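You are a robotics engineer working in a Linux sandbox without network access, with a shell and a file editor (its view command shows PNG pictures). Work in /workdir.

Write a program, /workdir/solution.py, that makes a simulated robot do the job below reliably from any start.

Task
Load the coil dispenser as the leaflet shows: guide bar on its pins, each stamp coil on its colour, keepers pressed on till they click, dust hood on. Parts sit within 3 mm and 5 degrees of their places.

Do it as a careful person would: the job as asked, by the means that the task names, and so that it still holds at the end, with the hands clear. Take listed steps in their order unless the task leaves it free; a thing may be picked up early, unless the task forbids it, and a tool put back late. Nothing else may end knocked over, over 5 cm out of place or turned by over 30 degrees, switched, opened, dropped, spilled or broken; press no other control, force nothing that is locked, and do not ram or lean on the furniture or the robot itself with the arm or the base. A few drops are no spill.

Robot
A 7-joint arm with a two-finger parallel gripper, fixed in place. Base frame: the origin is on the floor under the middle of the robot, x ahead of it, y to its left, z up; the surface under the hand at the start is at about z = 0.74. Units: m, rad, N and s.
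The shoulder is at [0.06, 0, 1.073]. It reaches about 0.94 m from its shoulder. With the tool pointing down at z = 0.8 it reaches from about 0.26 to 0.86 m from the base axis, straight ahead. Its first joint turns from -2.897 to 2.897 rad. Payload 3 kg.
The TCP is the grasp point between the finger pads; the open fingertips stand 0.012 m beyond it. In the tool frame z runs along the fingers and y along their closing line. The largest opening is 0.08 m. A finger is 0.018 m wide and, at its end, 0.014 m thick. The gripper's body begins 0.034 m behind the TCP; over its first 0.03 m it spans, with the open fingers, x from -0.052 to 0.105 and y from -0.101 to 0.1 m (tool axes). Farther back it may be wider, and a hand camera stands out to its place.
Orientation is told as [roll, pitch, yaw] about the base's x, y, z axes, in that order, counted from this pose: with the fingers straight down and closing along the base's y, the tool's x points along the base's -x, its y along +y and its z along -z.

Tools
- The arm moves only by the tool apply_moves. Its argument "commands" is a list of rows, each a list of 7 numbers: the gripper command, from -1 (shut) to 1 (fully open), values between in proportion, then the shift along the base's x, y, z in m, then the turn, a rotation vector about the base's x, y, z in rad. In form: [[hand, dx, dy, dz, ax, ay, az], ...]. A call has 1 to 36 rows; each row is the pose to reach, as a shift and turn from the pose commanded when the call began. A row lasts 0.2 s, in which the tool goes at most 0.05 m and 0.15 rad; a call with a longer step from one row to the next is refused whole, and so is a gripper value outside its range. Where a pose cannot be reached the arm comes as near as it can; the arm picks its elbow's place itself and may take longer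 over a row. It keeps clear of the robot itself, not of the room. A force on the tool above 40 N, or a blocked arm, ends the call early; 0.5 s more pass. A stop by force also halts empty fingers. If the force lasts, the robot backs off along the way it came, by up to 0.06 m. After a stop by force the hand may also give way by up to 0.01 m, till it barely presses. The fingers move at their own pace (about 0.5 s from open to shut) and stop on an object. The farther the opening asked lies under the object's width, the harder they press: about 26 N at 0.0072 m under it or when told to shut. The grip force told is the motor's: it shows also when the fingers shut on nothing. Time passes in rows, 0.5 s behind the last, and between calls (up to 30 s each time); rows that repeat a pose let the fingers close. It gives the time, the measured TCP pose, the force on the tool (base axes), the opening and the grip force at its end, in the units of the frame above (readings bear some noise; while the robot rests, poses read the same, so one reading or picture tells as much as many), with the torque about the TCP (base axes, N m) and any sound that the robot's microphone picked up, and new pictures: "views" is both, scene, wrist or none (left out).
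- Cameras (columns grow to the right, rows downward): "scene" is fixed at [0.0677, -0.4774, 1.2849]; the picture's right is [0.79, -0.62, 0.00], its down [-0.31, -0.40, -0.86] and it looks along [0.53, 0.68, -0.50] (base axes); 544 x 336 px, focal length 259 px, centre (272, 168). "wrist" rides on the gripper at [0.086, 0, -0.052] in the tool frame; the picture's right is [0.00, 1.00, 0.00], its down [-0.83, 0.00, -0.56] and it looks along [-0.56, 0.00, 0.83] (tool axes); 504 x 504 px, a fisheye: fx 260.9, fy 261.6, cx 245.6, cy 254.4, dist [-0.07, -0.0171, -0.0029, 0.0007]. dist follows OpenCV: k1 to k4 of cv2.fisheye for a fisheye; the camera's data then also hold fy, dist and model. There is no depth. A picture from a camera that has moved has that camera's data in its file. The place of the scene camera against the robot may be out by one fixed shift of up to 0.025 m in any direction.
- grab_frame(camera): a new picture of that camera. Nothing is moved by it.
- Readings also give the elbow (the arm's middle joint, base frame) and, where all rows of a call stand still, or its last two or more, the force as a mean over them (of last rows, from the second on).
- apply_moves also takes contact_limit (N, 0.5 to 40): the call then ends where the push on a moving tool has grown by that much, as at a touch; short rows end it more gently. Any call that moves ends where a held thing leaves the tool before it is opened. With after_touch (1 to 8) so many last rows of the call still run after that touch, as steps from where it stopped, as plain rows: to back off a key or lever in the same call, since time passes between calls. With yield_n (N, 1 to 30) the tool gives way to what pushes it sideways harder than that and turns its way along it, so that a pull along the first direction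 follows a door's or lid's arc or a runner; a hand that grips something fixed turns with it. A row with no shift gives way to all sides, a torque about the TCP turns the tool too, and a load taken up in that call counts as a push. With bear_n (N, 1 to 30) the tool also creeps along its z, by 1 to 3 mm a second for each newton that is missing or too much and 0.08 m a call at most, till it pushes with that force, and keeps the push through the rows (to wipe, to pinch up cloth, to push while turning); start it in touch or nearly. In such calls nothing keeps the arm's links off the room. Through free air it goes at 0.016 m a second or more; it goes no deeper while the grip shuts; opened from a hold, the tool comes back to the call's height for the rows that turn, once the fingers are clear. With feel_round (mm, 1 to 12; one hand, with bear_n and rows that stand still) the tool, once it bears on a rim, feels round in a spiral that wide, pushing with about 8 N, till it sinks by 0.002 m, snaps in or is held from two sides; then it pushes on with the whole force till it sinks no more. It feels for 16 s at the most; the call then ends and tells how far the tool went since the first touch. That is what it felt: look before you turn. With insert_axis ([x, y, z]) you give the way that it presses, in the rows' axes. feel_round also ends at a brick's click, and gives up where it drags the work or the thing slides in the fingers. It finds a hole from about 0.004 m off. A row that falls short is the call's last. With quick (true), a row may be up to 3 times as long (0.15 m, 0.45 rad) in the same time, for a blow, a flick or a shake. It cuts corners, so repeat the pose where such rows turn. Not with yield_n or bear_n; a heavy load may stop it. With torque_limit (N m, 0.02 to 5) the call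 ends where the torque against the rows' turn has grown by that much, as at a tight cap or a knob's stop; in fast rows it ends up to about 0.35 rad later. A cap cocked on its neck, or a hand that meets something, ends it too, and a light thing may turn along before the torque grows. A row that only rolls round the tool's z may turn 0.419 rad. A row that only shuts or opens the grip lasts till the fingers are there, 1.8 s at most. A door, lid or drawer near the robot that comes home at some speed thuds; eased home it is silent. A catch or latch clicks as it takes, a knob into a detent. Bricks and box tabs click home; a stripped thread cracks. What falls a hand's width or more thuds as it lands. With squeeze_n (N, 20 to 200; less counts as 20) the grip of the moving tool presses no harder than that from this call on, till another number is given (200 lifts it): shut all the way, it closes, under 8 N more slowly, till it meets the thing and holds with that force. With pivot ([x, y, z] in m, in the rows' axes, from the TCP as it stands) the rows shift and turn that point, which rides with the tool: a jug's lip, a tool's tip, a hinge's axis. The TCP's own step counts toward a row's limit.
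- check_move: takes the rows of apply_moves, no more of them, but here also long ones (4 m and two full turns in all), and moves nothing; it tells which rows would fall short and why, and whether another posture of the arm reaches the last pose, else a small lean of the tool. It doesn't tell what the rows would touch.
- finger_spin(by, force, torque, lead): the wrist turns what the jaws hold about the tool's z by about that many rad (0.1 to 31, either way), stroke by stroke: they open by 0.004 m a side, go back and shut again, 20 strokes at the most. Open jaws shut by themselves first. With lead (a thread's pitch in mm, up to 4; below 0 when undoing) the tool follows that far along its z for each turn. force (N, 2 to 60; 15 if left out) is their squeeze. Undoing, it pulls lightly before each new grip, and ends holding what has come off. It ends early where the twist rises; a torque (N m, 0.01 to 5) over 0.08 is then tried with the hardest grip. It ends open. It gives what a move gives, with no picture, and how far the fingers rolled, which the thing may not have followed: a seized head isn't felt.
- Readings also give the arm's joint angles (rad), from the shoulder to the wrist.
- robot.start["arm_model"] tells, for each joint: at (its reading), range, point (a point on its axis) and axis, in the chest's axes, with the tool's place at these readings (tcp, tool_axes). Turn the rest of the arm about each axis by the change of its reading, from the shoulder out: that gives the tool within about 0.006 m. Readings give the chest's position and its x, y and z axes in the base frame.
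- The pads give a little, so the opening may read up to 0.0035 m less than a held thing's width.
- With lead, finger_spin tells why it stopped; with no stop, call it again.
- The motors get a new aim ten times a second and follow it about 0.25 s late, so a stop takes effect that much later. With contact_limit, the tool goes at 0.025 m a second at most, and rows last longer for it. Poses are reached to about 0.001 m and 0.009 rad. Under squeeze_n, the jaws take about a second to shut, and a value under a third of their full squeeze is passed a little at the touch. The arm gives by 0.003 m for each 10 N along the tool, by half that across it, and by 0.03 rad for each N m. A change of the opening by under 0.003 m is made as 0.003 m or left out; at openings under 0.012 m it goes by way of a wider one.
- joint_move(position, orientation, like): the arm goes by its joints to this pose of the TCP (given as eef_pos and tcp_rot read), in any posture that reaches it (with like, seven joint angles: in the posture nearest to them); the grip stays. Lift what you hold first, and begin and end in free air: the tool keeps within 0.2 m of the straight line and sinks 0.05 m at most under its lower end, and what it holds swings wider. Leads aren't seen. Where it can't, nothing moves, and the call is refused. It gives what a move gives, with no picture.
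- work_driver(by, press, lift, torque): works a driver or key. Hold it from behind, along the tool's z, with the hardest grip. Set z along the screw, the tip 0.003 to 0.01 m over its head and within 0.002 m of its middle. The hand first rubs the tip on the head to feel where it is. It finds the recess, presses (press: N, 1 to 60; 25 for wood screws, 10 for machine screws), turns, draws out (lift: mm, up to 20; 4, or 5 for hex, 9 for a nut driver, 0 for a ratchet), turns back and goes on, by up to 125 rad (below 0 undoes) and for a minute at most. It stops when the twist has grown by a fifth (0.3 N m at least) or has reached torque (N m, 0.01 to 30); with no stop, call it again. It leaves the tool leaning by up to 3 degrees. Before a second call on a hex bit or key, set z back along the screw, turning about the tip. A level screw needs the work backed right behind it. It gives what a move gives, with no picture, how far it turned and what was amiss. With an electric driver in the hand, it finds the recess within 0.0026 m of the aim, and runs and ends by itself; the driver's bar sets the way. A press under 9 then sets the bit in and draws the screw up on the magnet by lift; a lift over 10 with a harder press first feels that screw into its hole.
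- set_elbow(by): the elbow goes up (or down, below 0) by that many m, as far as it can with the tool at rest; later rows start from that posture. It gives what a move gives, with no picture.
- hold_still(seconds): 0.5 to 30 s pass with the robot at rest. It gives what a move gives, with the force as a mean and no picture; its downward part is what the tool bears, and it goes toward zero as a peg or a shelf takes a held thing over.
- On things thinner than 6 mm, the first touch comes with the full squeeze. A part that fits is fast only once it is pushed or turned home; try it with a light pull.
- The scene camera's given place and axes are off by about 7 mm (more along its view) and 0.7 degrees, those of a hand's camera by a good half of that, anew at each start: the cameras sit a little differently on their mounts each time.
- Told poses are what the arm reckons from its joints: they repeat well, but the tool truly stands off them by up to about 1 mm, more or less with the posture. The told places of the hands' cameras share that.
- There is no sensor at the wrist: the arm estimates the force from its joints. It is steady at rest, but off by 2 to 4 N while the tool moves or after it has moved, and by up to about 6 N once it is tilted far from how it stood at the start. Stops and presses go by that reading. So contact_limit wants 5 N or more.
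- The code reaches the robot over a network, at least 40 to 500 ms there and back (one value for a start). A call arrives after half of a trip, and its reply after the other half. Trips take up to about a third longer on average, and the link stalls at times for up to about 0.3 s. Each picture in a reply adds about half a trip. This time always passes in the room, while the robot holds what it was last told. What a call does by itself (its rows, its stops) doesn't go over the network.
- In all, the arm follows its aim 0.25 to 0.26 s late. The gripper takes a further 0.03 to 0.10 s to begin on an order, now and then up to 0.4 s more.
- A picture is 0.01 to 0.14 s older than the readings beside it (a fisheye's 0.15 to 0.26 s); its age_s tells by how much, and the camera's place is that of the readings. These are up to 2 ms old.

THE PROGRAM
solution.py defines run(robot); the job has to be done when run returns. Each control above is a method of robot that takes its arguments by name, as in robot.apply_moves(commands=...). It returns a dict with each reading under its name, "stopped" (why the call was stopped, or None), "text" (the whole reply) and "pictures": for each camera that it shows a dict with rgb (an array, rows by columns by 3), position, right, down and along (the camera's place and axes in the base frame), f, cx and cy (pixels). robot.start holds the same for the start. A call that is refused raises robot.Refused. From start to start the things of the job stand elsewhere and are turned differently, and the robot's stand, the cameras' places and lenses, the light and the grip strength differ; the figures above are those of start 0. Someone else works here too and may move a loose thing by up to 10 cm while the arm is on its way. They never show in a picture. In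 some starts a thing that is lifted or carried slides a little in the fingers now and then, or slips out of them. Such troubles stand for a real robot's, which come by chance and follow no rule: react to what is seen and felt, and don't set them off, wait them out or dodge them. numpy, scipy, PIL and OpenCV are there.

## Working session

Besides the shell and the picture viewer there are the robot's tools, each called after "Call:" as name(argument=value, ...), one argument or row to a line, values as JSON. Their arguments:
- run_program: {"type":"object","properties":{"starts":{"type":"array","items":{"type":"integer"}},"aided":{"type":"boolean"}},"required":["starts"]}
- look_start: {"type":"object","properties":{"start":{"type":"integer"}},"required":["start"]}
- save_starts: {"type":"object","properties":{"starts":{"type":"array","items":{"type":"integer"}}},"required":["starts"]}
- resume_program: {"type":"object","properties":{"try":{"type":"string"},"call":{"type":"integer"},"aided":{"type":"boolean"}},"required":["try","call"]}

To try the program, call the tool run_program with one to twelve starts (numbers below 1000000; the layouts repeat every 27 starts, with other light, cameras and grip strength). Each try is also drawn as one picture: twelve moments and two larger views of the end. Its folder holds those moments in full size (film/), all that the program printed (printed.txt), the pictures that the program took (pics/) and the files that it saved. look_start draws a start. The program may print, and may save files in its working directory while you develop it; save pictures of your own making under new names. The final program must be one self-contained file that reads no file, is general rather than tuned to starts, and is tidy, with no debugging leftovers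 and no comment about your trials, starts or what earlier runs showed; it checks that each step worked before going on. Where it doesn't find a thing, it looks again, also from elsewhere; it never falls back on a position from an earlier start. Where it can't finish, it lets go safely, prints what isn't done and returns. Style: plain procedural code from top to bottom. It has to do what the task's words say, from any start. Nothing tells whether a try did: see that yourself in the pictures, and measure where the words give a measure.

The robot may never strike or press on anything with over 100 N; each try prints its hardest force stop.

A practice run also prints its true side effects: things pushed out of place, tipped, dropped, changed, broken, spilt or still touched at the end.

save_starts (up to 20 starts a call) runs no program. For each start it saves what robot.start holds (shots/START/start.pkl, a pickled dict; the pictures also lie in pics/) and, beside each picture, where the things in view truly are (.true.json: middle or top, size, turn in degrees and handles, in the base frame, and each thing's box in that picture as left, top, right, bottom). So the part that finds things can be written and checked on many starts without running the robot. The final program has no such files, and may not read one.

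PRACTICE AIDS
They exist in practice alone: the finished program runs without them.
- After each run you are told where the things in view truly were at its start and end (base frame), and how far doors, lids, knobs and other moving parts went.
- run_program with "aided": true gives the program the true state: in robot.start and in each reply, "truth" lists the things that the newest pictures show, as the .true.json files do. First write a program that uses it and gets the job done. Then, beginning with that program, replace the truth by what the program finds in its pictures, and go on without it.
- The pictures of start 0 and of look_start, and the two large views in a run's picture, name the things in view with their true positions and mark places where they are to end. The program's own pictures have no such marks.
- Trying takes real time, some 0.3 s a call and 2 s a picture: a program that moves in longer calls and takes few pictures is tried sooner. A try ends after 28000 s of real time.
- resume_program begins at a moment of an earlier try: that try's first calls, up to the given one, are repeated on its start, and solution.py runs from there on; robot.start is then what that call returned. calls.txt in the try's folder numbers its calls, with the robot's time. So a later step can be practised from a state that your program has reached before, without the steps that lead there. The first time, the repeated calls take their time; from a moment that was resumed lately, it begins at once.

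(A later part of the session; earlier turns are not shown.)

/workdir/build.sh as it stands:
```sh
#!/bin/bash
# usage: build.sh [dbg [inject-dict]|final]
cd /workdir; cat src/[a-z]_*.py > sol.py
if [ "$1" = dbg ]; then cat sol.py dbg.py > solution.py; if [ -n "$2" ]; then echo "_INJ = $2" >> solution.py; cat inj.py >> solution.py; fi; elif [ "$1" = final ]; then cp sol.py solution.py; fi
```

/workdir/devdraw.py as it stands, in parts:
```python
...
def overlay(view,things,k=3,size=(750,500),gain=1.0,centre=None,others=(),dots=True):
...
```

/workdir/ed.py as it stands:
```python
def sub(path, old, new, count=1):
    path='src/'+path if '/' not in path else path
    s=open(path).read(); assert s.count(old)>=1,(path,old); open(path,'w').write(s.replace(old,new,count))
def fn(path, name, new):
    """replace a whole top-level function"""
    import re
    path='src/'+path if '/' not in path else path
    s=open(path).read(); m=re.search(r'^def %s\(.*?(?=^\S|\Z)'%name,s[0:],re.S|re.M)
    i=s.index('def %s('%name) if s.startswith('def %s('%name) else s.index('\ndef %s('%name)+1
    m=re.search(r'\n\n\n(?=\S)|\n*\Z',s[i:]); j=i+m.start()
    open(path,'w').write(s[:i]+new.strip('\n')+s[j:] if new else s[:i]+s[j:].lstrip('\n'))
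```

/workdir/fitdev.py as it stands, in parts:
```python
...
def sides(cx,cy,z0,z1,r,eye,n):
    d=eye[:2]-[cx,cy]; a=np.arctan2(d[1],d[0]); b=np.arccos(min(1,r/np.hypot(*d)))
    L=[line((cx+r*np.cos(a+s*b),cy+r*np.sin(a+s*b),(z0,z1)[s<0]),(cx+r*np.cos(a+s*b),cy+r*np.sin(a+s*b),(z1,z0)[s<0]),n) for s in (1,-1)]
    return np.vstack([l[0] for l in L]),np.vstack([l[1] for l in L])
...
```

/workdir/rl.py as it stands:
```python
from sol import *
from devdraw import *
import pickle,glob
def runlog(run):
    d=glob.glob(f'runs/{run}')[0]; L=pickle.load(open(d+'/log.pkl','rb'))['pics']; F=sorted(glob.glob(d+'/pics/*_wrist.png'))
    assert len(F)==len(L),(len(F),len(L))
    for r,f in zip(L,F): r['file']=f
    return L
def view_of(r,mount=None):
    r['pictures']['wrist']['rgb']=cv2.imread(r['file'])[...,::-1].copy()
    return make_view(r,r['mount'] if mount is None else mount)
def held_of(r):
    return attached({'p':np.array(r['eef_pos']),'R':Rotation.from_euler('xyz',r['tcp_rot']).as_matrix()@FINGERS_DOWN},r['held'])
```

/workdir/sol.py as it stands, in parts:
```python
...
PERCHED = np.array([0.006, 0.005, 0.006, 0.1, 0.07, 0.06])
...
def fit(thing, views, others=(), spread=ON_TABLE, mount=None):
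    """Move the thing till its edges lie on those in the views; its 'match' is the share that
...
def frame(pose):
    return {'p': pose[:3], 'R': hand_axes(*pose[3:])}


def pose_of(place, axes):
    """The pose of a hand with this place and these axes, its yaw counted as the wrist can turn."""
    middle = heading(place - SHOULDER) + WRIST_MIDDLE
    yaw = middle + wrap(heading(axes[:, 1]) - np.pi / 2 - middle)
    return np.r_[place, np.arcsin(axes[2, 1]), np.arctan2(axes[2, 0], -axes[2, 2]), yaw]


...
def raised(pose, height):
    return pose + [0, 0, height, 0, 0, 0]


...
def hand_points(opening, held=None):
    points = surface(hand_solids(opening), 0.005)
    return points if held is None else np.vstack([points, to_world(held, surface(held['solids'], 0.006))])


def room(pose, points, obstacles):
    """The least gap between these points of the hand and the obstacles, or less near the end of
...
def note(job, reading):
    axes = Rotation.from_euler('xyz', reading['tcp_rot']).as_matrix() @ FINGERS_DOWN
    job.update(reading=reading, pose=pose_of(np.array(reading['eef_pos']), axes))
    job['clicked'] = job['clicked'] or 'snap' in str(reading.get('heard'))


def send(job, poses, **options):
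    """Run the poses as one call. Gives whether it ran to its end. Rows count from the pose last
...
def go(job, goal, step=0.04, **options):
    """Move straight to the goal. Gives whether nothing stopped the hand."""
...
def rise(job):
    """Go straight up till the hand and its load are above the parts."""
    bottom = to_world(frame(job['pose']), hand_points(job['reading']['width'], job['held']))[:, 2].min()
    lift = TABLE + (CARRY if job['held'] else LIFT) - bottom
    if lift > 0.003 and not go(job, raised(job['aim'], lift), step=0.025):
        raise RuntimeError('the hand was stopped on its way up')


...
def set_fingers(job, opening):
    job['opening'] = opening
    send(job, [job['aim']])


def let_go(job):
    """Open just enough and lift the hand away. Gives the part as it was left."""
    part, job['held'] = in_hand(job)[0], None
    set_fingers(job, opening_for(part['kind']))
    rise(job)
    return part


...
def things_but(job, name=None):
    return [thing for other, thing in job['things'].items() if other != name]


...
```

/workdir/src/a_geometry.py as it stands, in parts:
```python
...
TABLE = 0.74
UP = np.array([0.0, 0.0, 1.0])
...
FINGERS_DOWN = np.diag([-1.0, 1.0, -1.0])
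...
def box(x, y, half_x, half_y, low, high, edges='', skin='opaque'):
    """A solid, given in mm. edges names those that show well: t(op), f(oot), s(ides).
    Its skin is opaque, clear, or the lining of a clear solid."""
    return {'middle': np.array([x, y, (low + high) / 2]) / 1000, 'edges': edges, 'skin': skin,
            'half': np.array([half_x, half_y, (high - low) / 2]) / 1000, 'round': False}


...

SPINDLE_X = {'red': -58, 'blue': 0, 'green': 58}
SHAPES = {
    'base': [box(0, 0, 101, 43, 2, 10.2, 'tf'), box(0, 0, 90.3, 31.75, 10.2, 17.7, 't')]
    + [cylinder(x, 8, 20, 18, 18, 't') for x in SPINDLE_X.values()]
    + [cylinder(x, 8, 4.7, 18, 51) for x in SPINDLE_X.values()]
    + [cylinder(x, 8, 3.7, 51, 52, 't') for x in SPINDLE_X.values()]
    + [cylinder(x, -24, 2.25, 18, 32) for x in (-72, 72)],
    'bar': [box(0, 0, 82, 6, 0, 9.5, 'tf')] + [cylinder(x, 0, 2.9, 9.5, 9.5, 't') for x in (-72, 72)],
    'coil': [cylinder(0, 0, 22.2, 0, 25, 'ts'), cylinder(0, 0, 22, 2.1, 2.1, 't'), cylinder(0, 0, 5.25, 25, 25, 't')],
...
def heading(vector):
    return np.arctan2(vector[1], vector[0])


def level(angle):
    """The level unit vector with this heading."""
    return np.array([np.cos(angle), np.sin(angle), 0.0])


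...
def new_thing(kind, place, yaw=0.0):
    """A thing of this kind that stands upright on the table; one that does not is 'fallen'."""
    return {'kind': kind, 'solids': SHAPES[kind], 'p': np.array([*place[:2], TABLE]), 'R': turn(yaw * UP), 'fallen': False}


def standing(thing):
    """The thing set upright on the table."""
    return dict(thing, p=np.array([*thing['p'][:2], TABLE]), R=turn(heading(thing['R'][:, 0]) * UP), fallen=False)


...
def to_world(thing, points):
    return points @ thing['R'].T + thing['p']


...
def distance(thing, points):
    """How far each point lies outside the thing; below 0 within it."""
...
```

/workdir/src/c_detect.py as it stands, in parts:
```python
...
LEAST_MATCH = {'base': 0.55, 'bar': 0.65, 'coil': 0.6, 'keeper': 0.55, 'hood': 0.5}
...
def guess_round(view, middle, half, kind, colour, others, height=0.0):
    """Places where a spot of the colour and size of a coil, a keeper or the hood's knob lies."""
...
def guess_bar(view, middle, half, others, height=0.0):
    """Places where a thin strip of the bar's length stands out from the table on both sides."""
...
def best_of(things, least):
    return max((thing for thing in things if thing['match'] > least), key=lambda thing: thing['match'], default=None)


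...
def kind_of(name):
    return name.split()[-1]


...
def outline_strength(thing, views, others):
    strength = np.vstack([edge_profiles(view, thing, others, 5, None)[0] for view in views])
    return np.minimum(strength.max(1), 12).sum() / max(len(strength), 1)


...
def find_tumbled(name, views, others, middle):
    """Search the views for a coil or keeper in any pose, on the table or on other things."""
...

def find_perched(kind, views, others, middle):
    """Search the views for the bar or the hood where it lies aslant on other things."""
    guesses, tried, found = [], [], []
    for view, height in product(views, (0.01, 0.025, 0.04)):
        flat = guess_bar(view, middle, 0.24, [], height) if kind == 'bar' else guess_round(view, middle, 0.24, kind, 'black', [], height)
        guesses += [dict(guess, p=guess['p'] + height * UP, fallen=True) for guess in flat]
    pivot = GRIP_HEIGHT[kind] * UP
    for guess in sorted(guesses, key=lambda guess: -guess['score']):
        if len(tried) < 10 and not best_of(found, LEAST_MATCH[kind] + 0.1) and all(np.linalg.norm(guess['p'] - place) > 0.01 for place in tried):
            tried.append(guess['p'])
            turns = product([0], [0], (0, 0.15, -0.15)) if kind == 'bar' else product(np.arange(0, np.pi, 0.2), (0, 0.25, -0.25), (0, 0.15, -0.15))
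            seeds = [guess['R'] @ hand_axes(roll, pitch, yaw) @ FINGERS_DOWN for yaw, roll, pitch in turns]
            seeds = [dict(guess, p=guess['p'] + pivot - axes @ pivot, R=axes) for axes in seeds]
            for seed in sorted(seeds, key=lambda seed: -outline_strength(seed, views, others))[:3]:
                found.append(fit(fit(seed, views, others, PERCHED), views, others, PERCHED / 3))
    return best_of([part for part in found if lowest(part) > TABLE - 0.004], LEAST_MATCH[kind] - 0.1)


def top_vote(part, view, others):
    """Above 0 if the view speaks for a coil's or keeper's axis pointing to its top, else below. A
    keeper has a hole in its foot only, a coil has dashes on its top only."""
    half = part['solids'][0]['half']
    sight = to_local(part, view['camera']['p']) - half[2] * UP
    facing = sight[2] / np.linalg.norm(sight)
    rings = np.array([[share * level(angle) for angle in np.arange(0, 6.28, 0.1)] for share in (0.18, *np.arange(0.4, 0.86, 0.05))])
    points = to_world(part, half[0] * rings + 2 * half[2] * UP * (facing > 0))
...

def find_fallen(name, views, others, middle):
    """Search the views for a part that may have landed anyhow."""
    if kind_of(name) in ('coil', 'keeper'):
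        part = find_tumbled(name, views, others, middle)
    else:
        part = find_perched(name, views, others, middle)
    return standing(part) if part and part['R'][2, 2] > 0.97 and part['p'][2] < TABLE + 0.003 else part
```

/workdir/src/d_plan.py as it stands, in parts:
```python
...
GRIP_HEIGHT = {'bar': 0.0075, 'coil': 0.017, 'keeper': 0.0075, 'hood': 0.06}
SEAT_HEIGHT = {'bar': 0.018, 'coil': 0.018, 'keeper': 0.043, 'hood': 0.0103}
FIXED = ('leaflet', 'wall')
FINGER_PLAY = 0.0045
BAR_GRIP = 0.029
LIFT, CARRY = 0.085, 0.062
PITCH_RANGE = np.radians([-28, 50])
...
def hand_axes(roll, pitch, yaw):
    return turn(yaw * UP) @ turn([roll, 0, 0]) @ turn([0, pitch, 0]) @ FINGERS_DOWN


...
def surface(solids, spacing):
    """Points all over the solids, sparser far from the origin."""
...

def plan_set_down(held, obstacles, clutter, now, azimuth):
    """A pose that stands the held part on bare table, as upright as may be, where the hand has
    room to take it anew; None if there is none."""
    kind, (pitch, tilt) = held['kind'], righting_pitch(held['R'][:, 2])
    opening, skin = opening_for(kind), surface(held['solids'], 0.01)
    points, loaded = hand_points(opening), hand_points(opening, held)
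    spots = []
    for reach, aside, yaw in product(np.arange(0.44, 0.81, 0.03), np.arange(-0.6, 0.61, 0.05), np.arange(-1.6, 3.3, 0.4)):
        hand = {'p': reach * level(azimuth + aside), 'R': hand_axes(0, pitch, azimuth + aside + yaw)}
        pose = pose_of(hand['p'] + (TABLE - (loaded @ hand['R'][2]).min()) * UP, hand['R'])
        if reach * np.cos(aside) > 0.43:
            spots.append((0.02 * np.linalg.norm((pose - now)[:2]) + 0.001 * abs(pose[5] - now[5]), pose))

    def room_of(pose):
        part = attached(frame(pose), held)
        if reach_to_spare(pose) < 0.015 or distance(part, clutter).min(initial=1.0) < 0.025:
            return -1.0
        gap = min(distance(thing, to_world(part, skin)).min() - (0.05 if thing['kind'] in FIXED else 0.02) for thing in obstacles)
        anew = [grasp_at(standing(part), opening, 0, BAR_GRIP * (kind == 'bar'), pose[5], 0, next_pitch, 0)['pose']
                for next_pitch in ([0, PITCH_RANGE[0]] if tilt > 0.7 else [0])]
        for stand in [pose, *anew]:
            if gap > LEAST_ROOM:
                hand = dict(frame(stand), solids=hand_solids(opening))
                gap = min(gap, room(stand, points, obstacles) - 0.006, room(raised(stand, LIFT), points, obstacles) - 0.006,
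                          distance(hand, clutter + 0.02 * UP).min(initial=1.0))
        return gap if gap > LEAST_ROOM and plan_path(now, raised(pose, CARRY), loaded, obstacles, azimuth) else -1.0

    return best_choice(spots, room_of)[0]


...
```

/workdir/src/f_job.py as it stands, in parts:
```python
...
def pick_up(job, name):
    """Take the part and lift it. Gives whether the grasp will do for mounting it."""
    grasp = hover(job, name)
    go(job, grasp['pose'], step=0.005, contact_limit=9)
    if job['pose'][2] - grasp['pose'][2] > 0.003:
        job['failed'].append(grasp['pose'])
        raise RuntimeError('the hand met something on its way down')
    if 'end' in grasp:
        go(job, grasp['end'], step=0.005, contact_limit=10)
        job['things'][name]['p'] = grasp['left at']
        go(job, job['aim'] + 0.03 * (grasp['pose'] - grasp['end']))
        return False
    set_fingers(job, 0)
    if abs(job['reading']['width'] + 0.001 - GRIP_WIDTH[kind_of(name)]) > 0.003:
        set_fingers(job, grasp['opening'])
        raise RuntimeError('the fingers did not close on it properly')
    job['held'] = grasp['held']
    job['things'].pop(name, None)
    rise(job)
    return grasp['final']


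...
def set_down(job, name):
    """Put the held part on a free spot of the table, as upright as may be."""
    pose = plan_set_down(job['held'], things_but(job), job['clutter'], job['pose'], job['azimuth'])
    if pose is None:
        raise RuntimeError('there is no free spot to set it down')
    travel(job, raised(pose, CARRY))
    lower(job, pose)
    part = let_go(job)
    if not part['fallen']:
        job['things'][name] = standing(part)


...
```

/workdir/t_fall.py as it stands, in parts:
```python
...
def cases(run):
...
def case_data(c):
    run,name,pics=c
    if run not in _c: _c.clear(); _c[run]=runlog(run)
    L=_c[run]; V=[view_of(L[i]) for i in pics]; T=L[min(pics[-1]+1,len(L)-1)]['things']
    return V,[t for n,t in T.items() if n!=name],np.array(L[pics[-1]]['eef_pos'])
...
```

View /workdir/v/a.png

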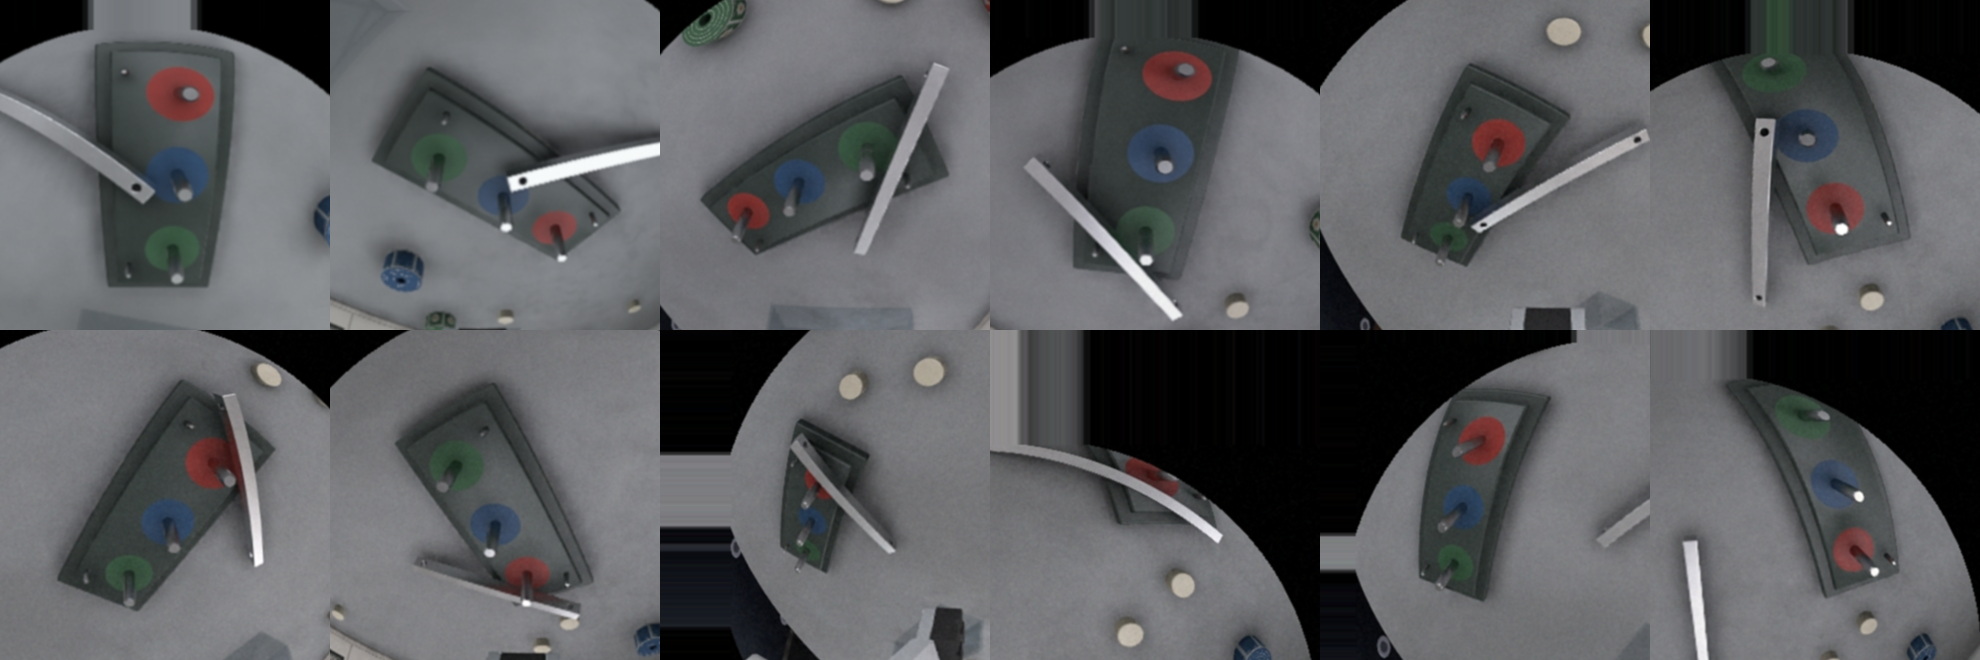

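```bash
cd /workdir
cat > t_e.py <<'EOF'
from ed import *
C='c_detect.py'
fn(C,'find_perched','''
def find_perched(kind, views, others, middle):
    """Search the views for the bar or the hood where it lies aslant on other things. The bar is
    fitted as square, for it may lie on its side."""
    fixed, guesses, tried, found = [thing for thing in others if thing['kind'] in FIXED], [], [], []
    for view, height in product(views, (0.005, 0.02, 0.035)):
        if kind == 'bar':
            flat = [dict(bar, solids=[box(0, 0, 82, 5.4, 0, 10.8, 'tf')]) for bar in guess_bar(view, middle, 0.24, fixed, height)]
        else:
            flat = guess_round(view, middle, 0.24, kind, 'black', fixed, height)
        guesses += [dict(guess, p=guess['p'] + height * UP, fallen=True) for guess in flat]
    pivot, skin = GRIP_HEIGHT[kind] * UP, surface(SHAPES[kind][:1], 0.004)
    turns = list(product([0], [0], (0, 0.15, -0.15)) if kind == 'bar' else product(np.arange(0, 3.1, 0.2), (0, 0.25, -0.25), (0, 0.15, -0.15)))
    for guess in sorted(guesses, key=lambda guess: -guess['score']):
        if len(tried) < 12 and not best_of(found, LEAST_MATCH[kind] + 0.1) and all(np.linalg.norm(guess['p'] - place) > 0.01 for place in tried):
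            tried.append(guess['p'])
            seeds = [guess['R'] @ hand_axes(roll, pitch, yaw) @ FINGERS_DOWN for yaw, roll, pitch in turns]
            seeds = [dict(guess, p=guess['p'] + pivot - axes @ pivot, R=axes) for axes in seeds]
            for seed in sorted(seeds, key=lambda seed: -outline_strength(seed, views, others))[:3]:
                part = fit(fit(seed, views, others, PERCHED), views, others, PERCHED / 3)
                gaps = [distance(thing, to_world(part, skin)).min() for thing in [new_thing('table', middle), *others]]
                if abs(min(gaps)) < 0.004 or kind == 'hood' and gaps[0] > -0.004:
                    found.append(dict(part, solids=SHAPES[kind]))
    return best_of(found, LEAST_MATCH[kind] - 0.1)
''')
fn(C,'find_fallen','''
def find_fallen(name, views, others, middle):
    """Search the views for a part that may have landed anyhow."""
    if kind_of(name) in ('bar', 'hood'):
        return find_perched(name, views, others, middle)
    part = find_tumbled(name, views, others, middle)
    return standing(part) if part and part['R'][2, 2] > 0.97 and part['p'][2] < TABLE + 0.003 else part
''')
sub('d_plan.py',"FIXED = ('leaflet', 'wall')\n","")
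sub('a_geometry.py',"SPINDLE_X = ","FIXED = ('leaflet', 'wall')\nSPINDLE_X = ")
EOF
python t_e.py && ./build.sh && OMP_NUM_THREADS=1 python t_fall.py '021_*' '[0,1,2,3,10,23,24,25,26,27]'
```

```text
0 021_start0 bar [15, 16, 17, 18] 7.5s ([461.9, 13.3, 750.8], [-0.23, -0.06, 0.97], 0.8, True, np.float64(-1.1))
1 021_start21 bar [15, 16, 17, 18] 14.7s ([434.8, 450.7, 748.7], [0.05, 0.11, 0.99], 0.78, True, np.float64(-1.2))
2 021_start21 bar [25, 26, 27, 28] 10.3s ([413.3, 449.5, 756.2], [0.23, 0.14, 0.96], 0.86, True, np.float64(-0.1))
3 021_start21 bar [29, 30, 31, 32] 7.8s ([413.3, 449.2, 756.6], [0.21, 0.08, 0.97], 0.9, True, np.float64(1.1))
10 021_start21 bar [57, 58, 59, 60] 10.7s ([514.9, 510.9, 740.7], [-0.06, 0.01, 1.0], 0.82, True, np.float64(-0.0))Traceback (most recent call last):
  File "/workdir/t_fall.py", line 22, in <module>
    c=C[i]; V,O,m=case_data(c); t0=time.time(); k=find_fallen(c[1],V,O,m)
      ~^^^
IndexError: list index out of range
```

View /workdir/v/a.png

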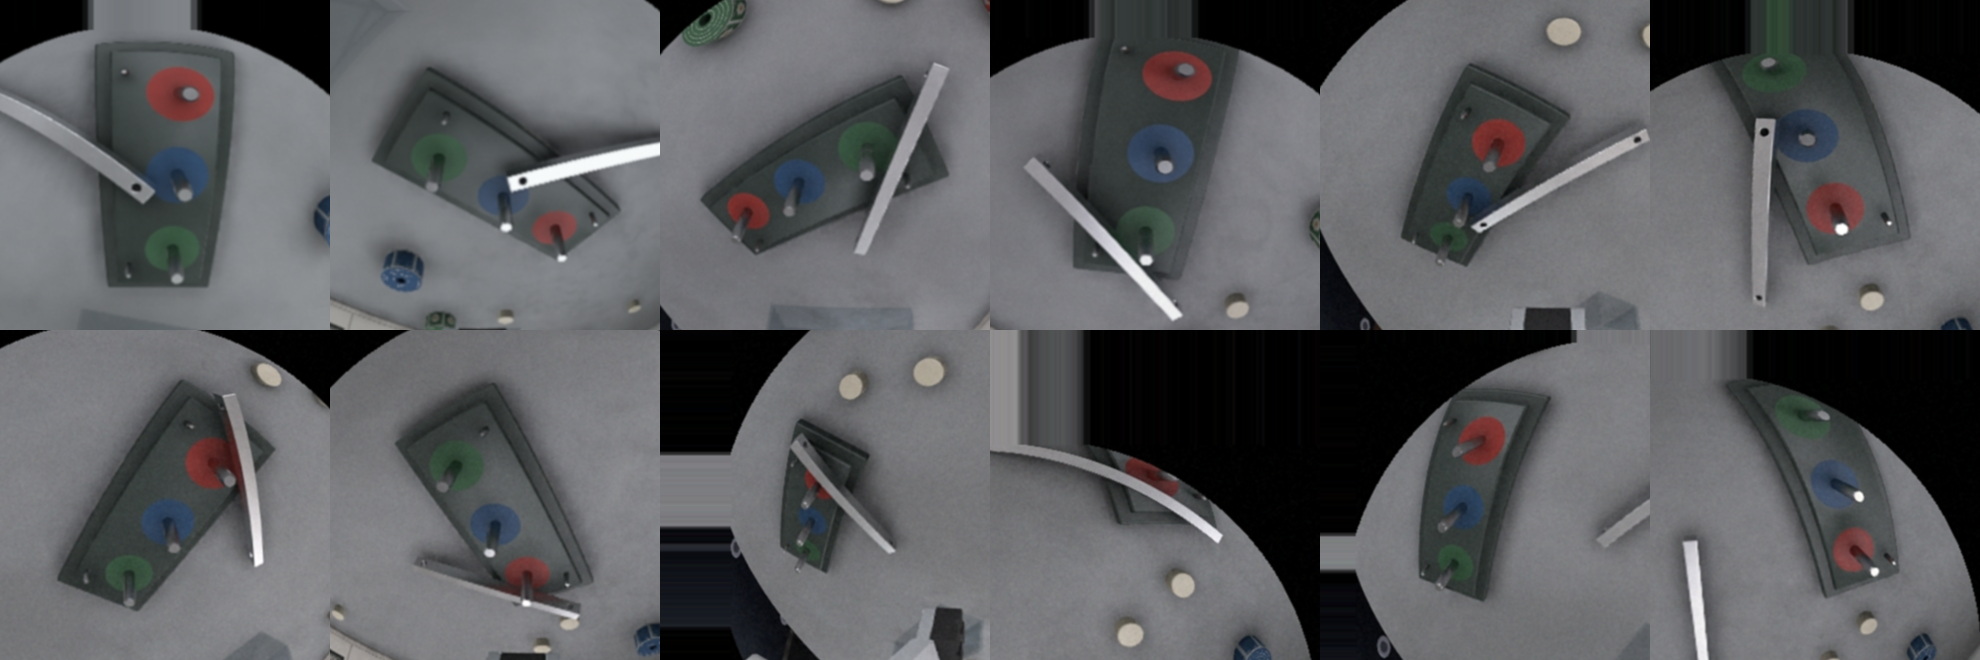

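```bash
cd /workdir && OMP_NUM_THREADS=1 python t_fall.py '021_start5' '[0,1,2,7]'; cat > t_e.py <<'EOF'
from ed import *
F='f_job.py'
sub(F,"    return grasp['final']\n",'''    return grasp['final'] and not on_its_side(job)


def on_its_side(job):
    """Whether the fingers hold the bar by its top and foot, which lie closer than its sides."""
    return job['held']['kind'] == 'bar' and job['reading']['width'] < 0.0099


def tip_over(job):
    """Release the bar and roll it off its side with one finger."""
    job['held'] = None
    set_fingers(job, 0.03)
    start, points = job['aim'], hand_points(0.03)
    across = np.r_[frame(start)['R'][:, 1], 0, 0, 0]
    across = max(across, -across, key=lambda way: room(start + 0.026 * way, points, things_but(job)))
    go(job, raised(start + 0.01 * across, 0.003), step=0.005)
    go(job, raised(start + 0.026 * across, 0.016), step=0.003)
    rise(job)
''')
sub(F,'''    part = let_go(job)
    if not part['fallen']:
        job['things'][name] = standing(part)
''','''    if on_its_side(job):
        tip_over(job)
    elif job['held']['fallen']:
        let_go(job)
    else:
        job['things'][name] = standing(let_go(job))
''')
EOF
python t_e.py; ./build.sh dbg "{'bar':1,'stands':2,'parts':['bar'],'repeat':9}"; python -c "import solution"
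```

```text
0 021_start5 bar [13, 14, 15, 16] 15.9s ([817.1, 71.7, 748.7], [0.49, 0.0, 0.87], 0.74, True, np.float64(3.3))
1 021_start5 bar [17, 18, 19, 20] 17.4s None
2 021_start5 bar [21, 22, 23, 24] 14.6s ([817.4, -77.7, 746.8], [-0.16, 0.05, 0.99], 0.64, True, np.float64(2.5))
7 021_start5 bar [41, 42, 43, 44] 14.2s ([809.8, -104.0, 751.5], [-0.1, -0.08, 0.99], 0.63, True, np.float64(5.0))Traceback (most recent call last):
  File "/workdir/t_fall.py", line 25, in <module>
    else: ims+=[overlay(v,[dict(k,solids=[dict(k['solids'][0],edges='tfs')]+k['solids'][1:]*(k['kind'] in('bar','hood')))],k={'keeper':3,'coil':1.8}.get(k['kind'],.65),size=(190,190),gain=1.3) for v in V]
                ~~~~~~~^^^^^^^^^^^^^^^^^^^^^^^^^^^^^^^^^^^^^^^^^^^^^^^^^^^^^^^^^^^^^^^^^^^^^^^^^^^^^^^^^^^^^^^^^^^^^^^^^^^^^^^^^^^^^^^^^^^^^^^^^^^^^^^^^^^^^^^^^^^^^^^^^^^^^^^^^^^^^^^^^^^^^^^^^
  File "/workdir/devdraw.py", line 13, in overlay
    c=(U.min(0)+U.max(0))/2 if centre is None else np.array(centre)
       ~~~~~^^^
    return umr_minimum(a, axis, None, out, keepdims, initial, where)
ValueError: zero-size array to reduction operation minimum which has no identity
```

Call:
run_program(
  starts=[5,21],
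)

```text
start 5: the program ran to its end; ended at 710 s after 164 calls; force stops 0; side effects: none; picture: runs/022_start5/film.png
truly, at the start (base frame, m): coil dispenser base middle [0.587, -0.003, 0.766], turned 34.0 degrees; guide bar middle [0.751, 0.046, 0.745], turned 85.0 degrees; dust hood middle [0.62, -0.235, 0.774], turned 7.0 degrees; red stamp coil middle [0.712, 0.17, 0.752], turned -103.0 degrees; blue stamp coil middle [0.519, 0.304, 0.752], turned 105.0 degrees; green stamp coil middle [0.514, 0.144, 0.752], turned -57.0 degrees; coil keeper middle [0.632, 0.153, 0.746], turned 79.0 degrees; coil keeper middle [0.748, 0.333, 0.746], turned -113.0 degrees; coil keeper middle [0.841, 0.328, 0.746], turned 77.0 degrees
truly, at the end (base frame, m): coil dispenser base middle [0.587, -0.003, 0.766], turned 34.0 degrees; guide bar middle [0.651, 0.02, 0.764], turned 90.0 degrees; dust hood middle [0.62, -0.235, 0.774], turned 7.0 degrees; red stamp coil middle [0.712, 0.17, 0.752], turned -103.0 degrees; blue stamp coil middle [0.519, 0.304, 0.752], turned 105.0 degrees; green stamp coil middle [0.514, 0.144, 0.752], turned -57.0 degrees; coil keeper middle [0.632, 0.153, 0.746], turned 79.0 degrees; coil keeper middle [0.748, 0.333, 0.746], turned -113.0 degrees; coil keeper middle [0.841, 0.328, 0.746], turned 77.0 degrees; dispenser leaflet middle [0.922, -0.046, 0.873], turned -91.0 degrees; figure nine type middle [0.725, -0.33, 0.752], turned -85.0 degrees; letter l type middle [0.665, -0.33, 0.752], turned 88.0 degrees; figure four type middle [0.785, -0.33, 0.752], turned -95.0 degrees; star type middle [0.605, -0.33, 0.752], turned -86.0 degrees; figure seven type middle [0.665, -0.395, 0.752], turned 90.0 degrees;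 letter y type middle [0.785, -0.395, 0.752], turned 87.0 degrees
bar it slipped out of the fingers
bar the hand has no room to take it
bar the hand has no room to take it
bar the hand has no room to take it
bar the hand has no room to take it
bar the hand has no room to take it
bar the hand has no room to take it
bar the hand has no room to take it
bar: the hand has no room to take it
bar: the hand has no room to take it
^^^^^^^^^^^^^^^^^^^^^^^^^^^
KeyError: 'dev stop: not found'

calls 162 pics 69 real 583s cpu 363s

start 21: the program ran to its end; ended at 1101 s after 385 calls; force stops 0; side effects: none; picture: runs/022_start21/film.png
truly, at the start (base frame, m): coil dispenser base middle [0.445, 0.43, 0.766], turned -79.0 degrees; guide bar middle [0.562, 0.567, 0.745], turned 4.0 degrees; dust hood middle [0.673, 0.311, 0.774], turned 108.0 degrees; red stamp coil middle [0.431, 0.671, 0.752], turned 50.0 degrees; blue stamp coil middle [0.234, 0.577, 0.752], turned 78.0 degrees; green stamp coil middle [0.335, 0.747, 0.752], turned 178.0 degrees; coil keeper middle [0.663, 0.498, 0.746], turned -7.0 degrees; coil keeper middle [0.344, 0.528, 0.746], turned 77.0 degrees; coil keeper middle [0.379, 0.58, 0.746], turned 144.0 degrees; star type middle [0.732, 0.194, 0.752], turned -41.0 degrees
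truly, at the end (base frame, m): coil dispenser base middle [0.445, 0.43, 0.766], turned -79.0 degrees; guide bar middle [0.535, 0.539, 0.746], turned 88.0 degrees; dust hood middle [0.673, 0.311, 0.774], turned 108.0 degrees; red stamp coil middle [0.431, 0.671, 0.752], turned 50.0 degrees; blue stamp coil middle [0.234, 0.577, 0.752], turned 78.0 degrees; green stamp coil middle [0.335, 0.747, 0.752], turned 178.0 degrees; coil keeper middle [0.663, 0.498, 0.746], turned -7.0 degrees; coil keeper middle [0.344, 0.528, 0.746], turned 77.0 degrees; coil keeper middle [0.379, 0.58, 0.746], turned 144.0 degrees
bar it slipped out of the fingers
bar it slipped out of the fingers
bar: it slipped out of the fingers
bar: the hand was stopped on its way up
bar: it slipped out of the fingers
Stopped: the bar could not be mounted.
Not mounted: bar, red coil, blue coil, green coil, red keeper, blue keeper, green keeper, hood
calls 384 pics 93 real 657s cpu 273s
```

```bash
cd /workdir; grep -h "find_fallen\|INJ\|find bar\|plan_grasp\|plan_set\|!! \|1 rows  -> .*w[0-9]\.\|1 rows  -> .*w1[0-9]\." runs/022_start21/log.txt | sed 's/  */ /g; s/n[0-9]* s[0-9.]*//; s/q3.*//; s/err [0-9.]* F.*\] w/w/' | uniq | cut -c1-120 | sed -n 1,60p
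```

```text
 find bar: bar (561.0 566.4 739.6) yaw 3.9 m0.88  (12.4s)
 plan_grasp : [590.0 568.4 754.5 | 0.0 0.0 3.9] w21 final True gap 13.7 (0.0s)
 plan_grasp : [590.3 568.8 754.5 | 0.0 0.0 3.9] w21 final True gap 13.2 (0.0s)
 #30 t94 1 rows -> [589.9 568.5 754.6 | 0.0 -0.1 3.9] w11.1 
 INJECTED DROP bar
 #34 t101 1 rows -> [447.7 502.5 816.1 | 0.1 0.9 69.2] w0.0 
 !! RuntimeError('it slipped out of the fingers')
#35 t102 1 rows -> [447.5 502.6 837.5 | 0.1 0.9 69.1] w0.0 
 find bar: None (3.0s)
 find_fallen bar: bar (489.3 465.4 755.9) yaw 25.2 m0.87  axis [22.5 -6.8 97.2] fallen True (15.7s)
 plan_grasp : [516.8 477.0 765.1 | 0.0 0.0 25.2] w21 final False gap 16.3 (0.1s)
 #46 t149 1 rows -> [516.7 477.2 765.3 | -0.0 -0.1 25.3] w9.2 
 plan_set_down : [526.7 561.7 754.3 | 0.0 -10.2 -21.9] (2.2s)
 find bar: None (3.0s)
 find_fallen bar: bar (504.6 579.1 740.0) yaw 163.3 m0.86  axis [ 0.9 5.5 99.8] fallen True (7.4s)
 plan_grasp : [518.0 575.4 755.1 | 0.0 0.0 163.3] w21 final False gap 24.0 (0.1s)
 #64 t198 1 rows -> [518.1 575.0 754.9 | 0.1 -0.1 163.5] w9.2 
 !! RuntimeError('it slipped out of the fingers')
#66 t200 1 rows -> [517.2 575.5 836.3 | 0.2 -0.1 163.4] w0.0 
 find bar: None (3.1s)
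 find_fallen bar: bar (508.9 575.1 740.4) yaw 161.4 m0.87  axis [ 1.1 5.2 99.9] fallen True (6.9s)
 plan_grasp : [522.2 571.1 755.6 | 0.0 0.0 161.4] w21 final False gap 25.7 (0.1s)
 #78 t238 1 rows -> [521.9 571.0 756.0 | -0.2 0.1 161.7] w9.2 
 plan_set_down : [526.7 561.7 755.1 | 0.0 -0.4 -21.9] (1.8s)
 find bar: None (2.9s)
 find_fallen bar: bar (542.0 563.2 740.2) yaw 156.6 m0.85  axis [ 1. 3.6 99.9] fallen True (5.9s)
 plan_grasp : [529.3 569.0 755.6 | 0.0 0.0 156.6] w21 final False gap 25.3 (0.1s)
 #97 t290 1 rows -> [529.6 568.8 755.8 | -0.2 0.1 156.6] w9.2 
 plan_set_down : [526.7 561.7 755.5 | 0.0 -0.3 92.7] (1.4s)
 find bar: None (3.1s)
 find_fallen bar: bar (535.5 549.0 740.6) yaw 90.8 m0.79  axis [ 0.8 0.5 100. ] fallen True (6.6s)
 plan_grasp : [535.2 578.0 756.2 | 0.0 0.0 90.8] w21 final False gap 37.5 (0.1s)
 #115 t342 1 rows -> [535.4 577.2 756.0 | -0.0 -0.1 90.7] w9.2 
 plan_set_down : [526.7 561.7 755.7 | 0.0 -0.3 92.7] (0.9s)
 #117 t346 1 rows -> [526.4 561.6 817.6 | -0.0 -0.2 92.7] w9.2 
 find bar: None (3.0s)
 find_fallen bar: bar (533.7 534.3 740.6) yaw 90.2 m0.78  axis [-7.2 0.3 99.7] fallen True (6.6s)
 plan_grasp : [533.1 563.3 755.9 | 0.0 0.0 90.2] w21 final False gap 36.1 (0.1s)
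 #133 t392 1 rows -> [533.0 563.1 755.7 | 0.1 -0.2 90.3] w9.2 
 plan_set_down : [526.7 561.7 755.4 | 0.0 -0.2 92.7] (0.8s)
 #135 t396 1 rows -> [527.2 562.0 817.9 | 0.1 -0.2 92.3] w9.2 
 find bar: None (3.0s)
 find_fallen bar: bar (536.2 533.3 740.8) yaw 87.9 m0.80  axis [-4.8 0.6 99.9] fallen True (6.4s)
 plan_grasp : [536.9 562.3 756.2 | 0.0 0.0 87.9] w21 final False gap 38.7 (0.1s)
 #151 t442 1 rows -> [536.9 562.4 756.1 | 0.1 -0.3 88.0] w9.2 
 plan_set_down : [526.7 561.7 755.5 | 0.0 -0.2 92.7] (0.9s)
 #153 t445 1 rows -> [526.5 561.4 817.6 | 0.0 -0.1 92.5] w9.2 
 find bar: None (2.9s)
 find_fallen bar: bar (535.0 532.4 740.9) yaw 88.9 m0.78  axis [-8.8 0.7 99.6] fallen True (6.4s)
 plan_grasp : [534.9 561.4 756.0 | 0.0 0.0 88.9] w21 final False gap 36.9 (0.1s)
 #169 t493 1 rows -> [534.4 561.7 756.2 | -0.2 -0.1 89.1] w9.2 
 plan_set_down : [526.7 561.7 755.2 | 0.0 -0.3 92.7] (0.7s)
 #171 t497 1 rows -> [527.0 561.6 817.1 | -0.2 -0.1 92.5] w9.2 
 find bar: None (2.9s)
 find_fallen bar: bar (536.3 532.9 740.8) yaw 88.0 m0.80  axis [-6. 0.6 99.8] fallen True (7.0s)
 plan_grasp : [536.8 561.9 756.1 | 0.0 0.0 88.0] w21 final False gap 38.4 (0.1s)
 #187 t544 1 rows -> [536.9 561.6 756.1 | 0.0 -0.1 88.1] w9.2 
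 !! RuntimeError('it slipped out of the fingers')
 #189 t546 1 rows -> [536.4 561.0 832.4 | 0.1 -0.1 88.1] w0.0 stopped in row 1: the held thing left the tool; the comman
 #190 t548 1 rows -> [536.6 560.9 836.9 | 0.0 -0.2 88.1] w0.0 
```

```bash
cd /workdir
grep -n -A9 -m1 "plan_set_down" runs/022_start21/log.txt | sed 's/  */ /g' | cut -c1-130; sed -n 47,53p runs/022_start21/calls.txt | cut -c1-150
cat > exp_tip.py <<'EOF'

def run(robot):
    job = {'robot': robot, 'opening': 0.0, 'held': None, 'clicked': False, 'mount': np.zeros(6), 'things': {}, 'mounted': [], 'failed': []}
    note(job, robot.start); job['aim'] = job['pose']
    print(np.round(job['pose'], 4), job['reading']['width'])
    start = job['pose'].copy(); start[3:5] = 0
    set_fingers(job, 0.036)
    across = frame(start)['R'][:, 1]; edge = np.r_[start[:2], TABLE + 0.012] + 0.005 * across
    axes = hand_axes(ROLL, 0, start[5])
    def stand(forward, up):
        return pose_of(edge + (forward - COVER) * across + up * UP - axes @ [0, 0.018, 0.012], axes)
    go(job, raised(start, 0.015)); go(job, stand(0, 0.006))
    for f, u in STROKE:
        go(job, stand(f, u), step=0.002); print(f, u, np.round(job['reading']['contact_force'], 1), np.round(1000 * (job['pose'] - stand(f, u))[:3], 1))
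    go(job, raised(job['aim'], 0.03)); send(job, [job['aim']], views='wrist')
EOF
./build.sh; (cat sol.py; echo "ROLL, COVER, STROKE = -0.3, 0.003, [(0, -0.001), (0.004, -0.002), (0.008, -0.003), (0.014, -0.005)]"; cat exp_tip.py) > solution.py; python - <<'EOF'
from sol import *
print(hand_axes(-0.3,0,0))
EOF
```

```text
84: plan_set_down : [526.7 561.7 754.3 | 0.0 -10.2 -21.9] (2.2s)
85- #48 t155 8 rows -> [526.8 562.5 816.8 | 0.0 -10.4 -22.1] err 1.0 F[-0.8 -2.3 0. ] w9.2 q3 -0.12 q5 -0.12
86- #49 t158 13 rows {'contact_limit': 8} -> [527.4 561.9 756.3 | 0.2 -9.5 -22.0] err 3.7 F[-0.1 -1. 6.2] w9.2 q3 -0.11 q5 -0.10
87- #50 t160 1 rows -> [527.3 561.9 756.3 | 0.2 -9.5 -22.0] err 0.1 F[-1.1 -0.7 1.5] w30.0 q3 -0.11 q5 -0.10
88- #51 t161 3 rows -> [530.8 570.4 755.6 | 0.1 -10.0 -22.0] err 3.9 F[-1.5 -3.5 -1.2] w30.0 q3 -0.11 q5 -0.11
89- #52 t164 8 rows -> [536.4 586.9 772.7 | 0.1 -9.5 -21.9] err 1.2 F[-0.1 -2.2 -1.8] w30.0 q3 -0.10 q5 -0.10
90- #53 t165 3 rows -> [536.8 585.9 837.0 | 0.1 -9.5 -21.9] err 1.2 F[-1.1 -1.2 -1.3] w30.0 q3 -0.11 q5 -0.10
91-untwist_arm 
92-pick_up bar
93- locate bar
47 148.6 s apply_moves
48 150.1 s apply_moves
49 154.8 s apply_moves
50 158.3 s apply_moves
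51 160.0 s apply_moves
52 161.4 s apply_moves
53 163.8 s apply_moves
[[-1.          0.          0.        ]
 [ 0.          0.95533649 -0.29552021]
 [ 0.         -0.29552021 -0.95533649]]
```

Call:
resume_program(
  try="022_start21",
  call=50,
)

```text
start 21: the program ran to its end; ended at 172 s after 9 calls; force stops 0; side effects: none; picture: runs/023_start21/film.png
truly, at the start (base frame, m): coil dispenser base middle [0.445, 0.43, 0.766], turned -79.0 degrees; guide bar middle [0.562, 0.567, 0.745], turned 4.0 degrees; dust hood middle [0.673, 0.311, 0.774], turned 108.0 degrees; red stamp coil middle [0.431, 0.671, 0.752], turned 50.0 degrees; blue stamp coil middle [0.234, 0.577, 0.752], turned 78.0 degrees; green stamp coil middle [0.335, 0.747, 0.752], turned 178.0 degrees; coil keeper middle [0.663, 0.498, 0.746], turned -7.0 degrees; coil keeper middle [0.344, 0.528, 0.746], turned 77.0 degrees; coil keeper middle [0.379, 0.58, 0.746], turned 144.0 degrees; star type middle [0.732, 0.194, 0.752], turned -41.0 degrees
truly, at the end (base frame, m): coil dispenser base middle [0.445, 0.43, 0.766], turned -79.0 degrees; guide bar middle [0.502, 0.574, 0.745], turned -25.0 degrees; dust hood middle [0.673, 0.311, 0.774], turned 108.0 degrees; red stamp coil middle [0.431, 0.671, 0.752], turned 50.0 degrees; blue stamp coil middle [0.234, 0.577, 0.752], turned 78.0 degrees; green stamp coil middle [0.335, 0.747, 0.752], turned 178.0 degrees; coil keeper middle [0.663, 0.498, 0.746], turned -7.0 degrees; coil keeper middle [0.344, 0.528, 0.746], turned 77.0 degrees; coil keeper middle [0.379, 0.58, 0.746], turned 144.0 degrees; dispenser leaflet middle [0.717, 0.674, 0.873], turned -45.0 degrees; figure four type middle [0.859, 0.322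, 0.752], turned -50.0 degrees
[ 0.5275  0.562   0.756   0.003  -0.166  -0.3835] 0.0092
0 -0.001 [-1.8 -1.4  3.3] [0.7 0.1 2. ]
0.004 -0.002 [ 0.3 -2.4  6.6] [1.4 0.7 2.3]
0.008 -0.003 [-0.2 -0.5 -0.2] [-1.6 -1.1 -3.8]
0.014 -0.005 [ 0.8 -0.9 -1.1] [ 0.1 -0.4 -0.2]
```

```bash
cd /workdir
cat > t_e.py <<'EOF'
from ed import *
F='f_job.py'; P='d_plan.py'
fn(F,'on_its_side',''); fn(F,'tip_over','')
sub(F,'''    job['held'] = grasp['held']
    job['things'].pop(name, None)
    rise(job)
    return grasp['final'] and not on_its_side(job)
''','''    edgewise = name == 'bar' and job['reading']['width'] < 0.0101
    job['held'] = dict(grasp['held'], edgewise=edgewise)
    job['things'].pop(name, None)
    rise(job)
    return grasp['final'] and not edgewise
''')
sub(F,'''    if on_its_side(job):
        tip_over(job)
    elif''','''    if job['held']['edgewise']:
        job['held'] = None
        set_fingers(job, TIPPING_OPENING)
        for stand in tipping_stroke(job['pose']):
            go(job, stand, step=0.003)
        rise(job)
    elif''')
sub(P,"def plan_set_down(",'''def tipping_stroke(pose):
    """Poses in which a fingertip presses on the bar's top edge and draws it over, for a bar
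    that was put down on its narrow side from this pose."""
    across, axes = level(pose[5] + np.pi / 2), hand_axes(-0.3, 0, pose[5])
    edge = np.r_[pose[:2], TABLE + 0.012] + 0.002 * across - axes @ [0, TIPPING_OPENING / 2, 0.012]
    return [raised(pose, 0.015)] + [pose_of(edge + forward * across + up * UP, axes) for forward, up in
                                    ((0, 0.006), (0, -0.001), (0.004, -0.002), (0.008, -0.003), (0.014, -0.004))]


def plan_set_down(''')
sub(P,"        for stand in [pose, *anew]:\n","        for stand in [pose, *anew, *(tipping_stroke(pose)[1::4] if held['edgewise'] else [])]:\n")
sub(P,"BAR_GRIP = 0.029\n","BAR_GRIP, TIPPING_OPENING = 0.029, 0.036\n")
sub('a_geometry.py',"'bar': [box(0, 0, 82, 6, 0, 9.5, 'tf')]","'bar': [box(0, 0, 82, 6, 0, 9.5, 'tf')]")
EOF
python t_e.py; ./build.sh; cat > t_tmp.py <<'EOF'
from t_fall import *
c=cases('021_start5')[0]; V,O,m=case_data(c); print(m)
fixed=[t for t in O if t['kind'] in FIXED]
for v in V:
    for h in (0.005,0.02,0.035):
        print(h,[(np.round(1000*g['p'][:2]).astype(int).tolist(),round(np.degrees(heading(g['R'][:,0]))),round(float(g['score']),2)) for g in guess_bar(v,m,0.24,fixed,h)])
EOF
OMP_NUM_THREADS=1 python t_tmp.py
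```

```text
[0.6337 0.0323 0.8999]
0.005 [([811, 26], 88, 0.58), ([688, 152], 0, 0.37), ([574, 137], 16, 0.36), ([652, 5], 80, 0.34)]
0.02 [([799, 50], 88, 0.58), ([799, -118], 88, 0.54), ([799, -67], 88, 0.54), ([799, -49], 88, 0.54)]
0.035 [([784, 59], 88, 0.54), ([781, -22], 88, 0.53), ([649, 35], 80, 0.36), ([604, 140], 12, 0.36)]
0.005 [([808, 65], 88, 0.61), ([808, 47], 88, 0.61), ([808, -1], 88, 0.61), ([661, 23], 80, 0.38)]
0.02 [([790, 56], 88, 0.55), ([790, 14], 88, 0.54), ([790, -64], 92, 0.52), ([649, 23], 80, 0.41)]
0.035 [([766, 50], 88, 0.54), ([766, -28], 92, 0.52), ([766, -61], 88, 0.52), ([640, 29], 80, 0.41)]
0.005 [([808, -16], 92, 0.65), ([808, 11], 92, 0.65), ([661, 38], 80, 0.43), ([676, 107], 72, 0.4)]
0.02 [([793, -64], 92, 0.58), ([793, -79], 92, 0.58), ([790, 5], 92, 0.57), ([652, 26], 80, 0.45)]
0.035 [([769, -1], 92, 0.57), ([772, -46], 92, 0.57), ([769, -25], 92, 0.57), ([643, 17], 80, 0.44)]
0.005 [([811, 68], 88, 0.5), ([652, 41], 80, 0.41), ([589, -49], 32, 0.33), ([688, 140], 60, 0.32)]
0.02 [([805, 68], 88, 0.58), ([652, 26], 80, 0.39), ([685, 122], 60, 0.34), ([598, -49], 32, 0.32)]
0.035 [([790, 53], 88, 0.43), ([649, 8], 80, 0.38), ([679, 98], 60, 0.33), ([613, -40], 36, 0.29)]
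```

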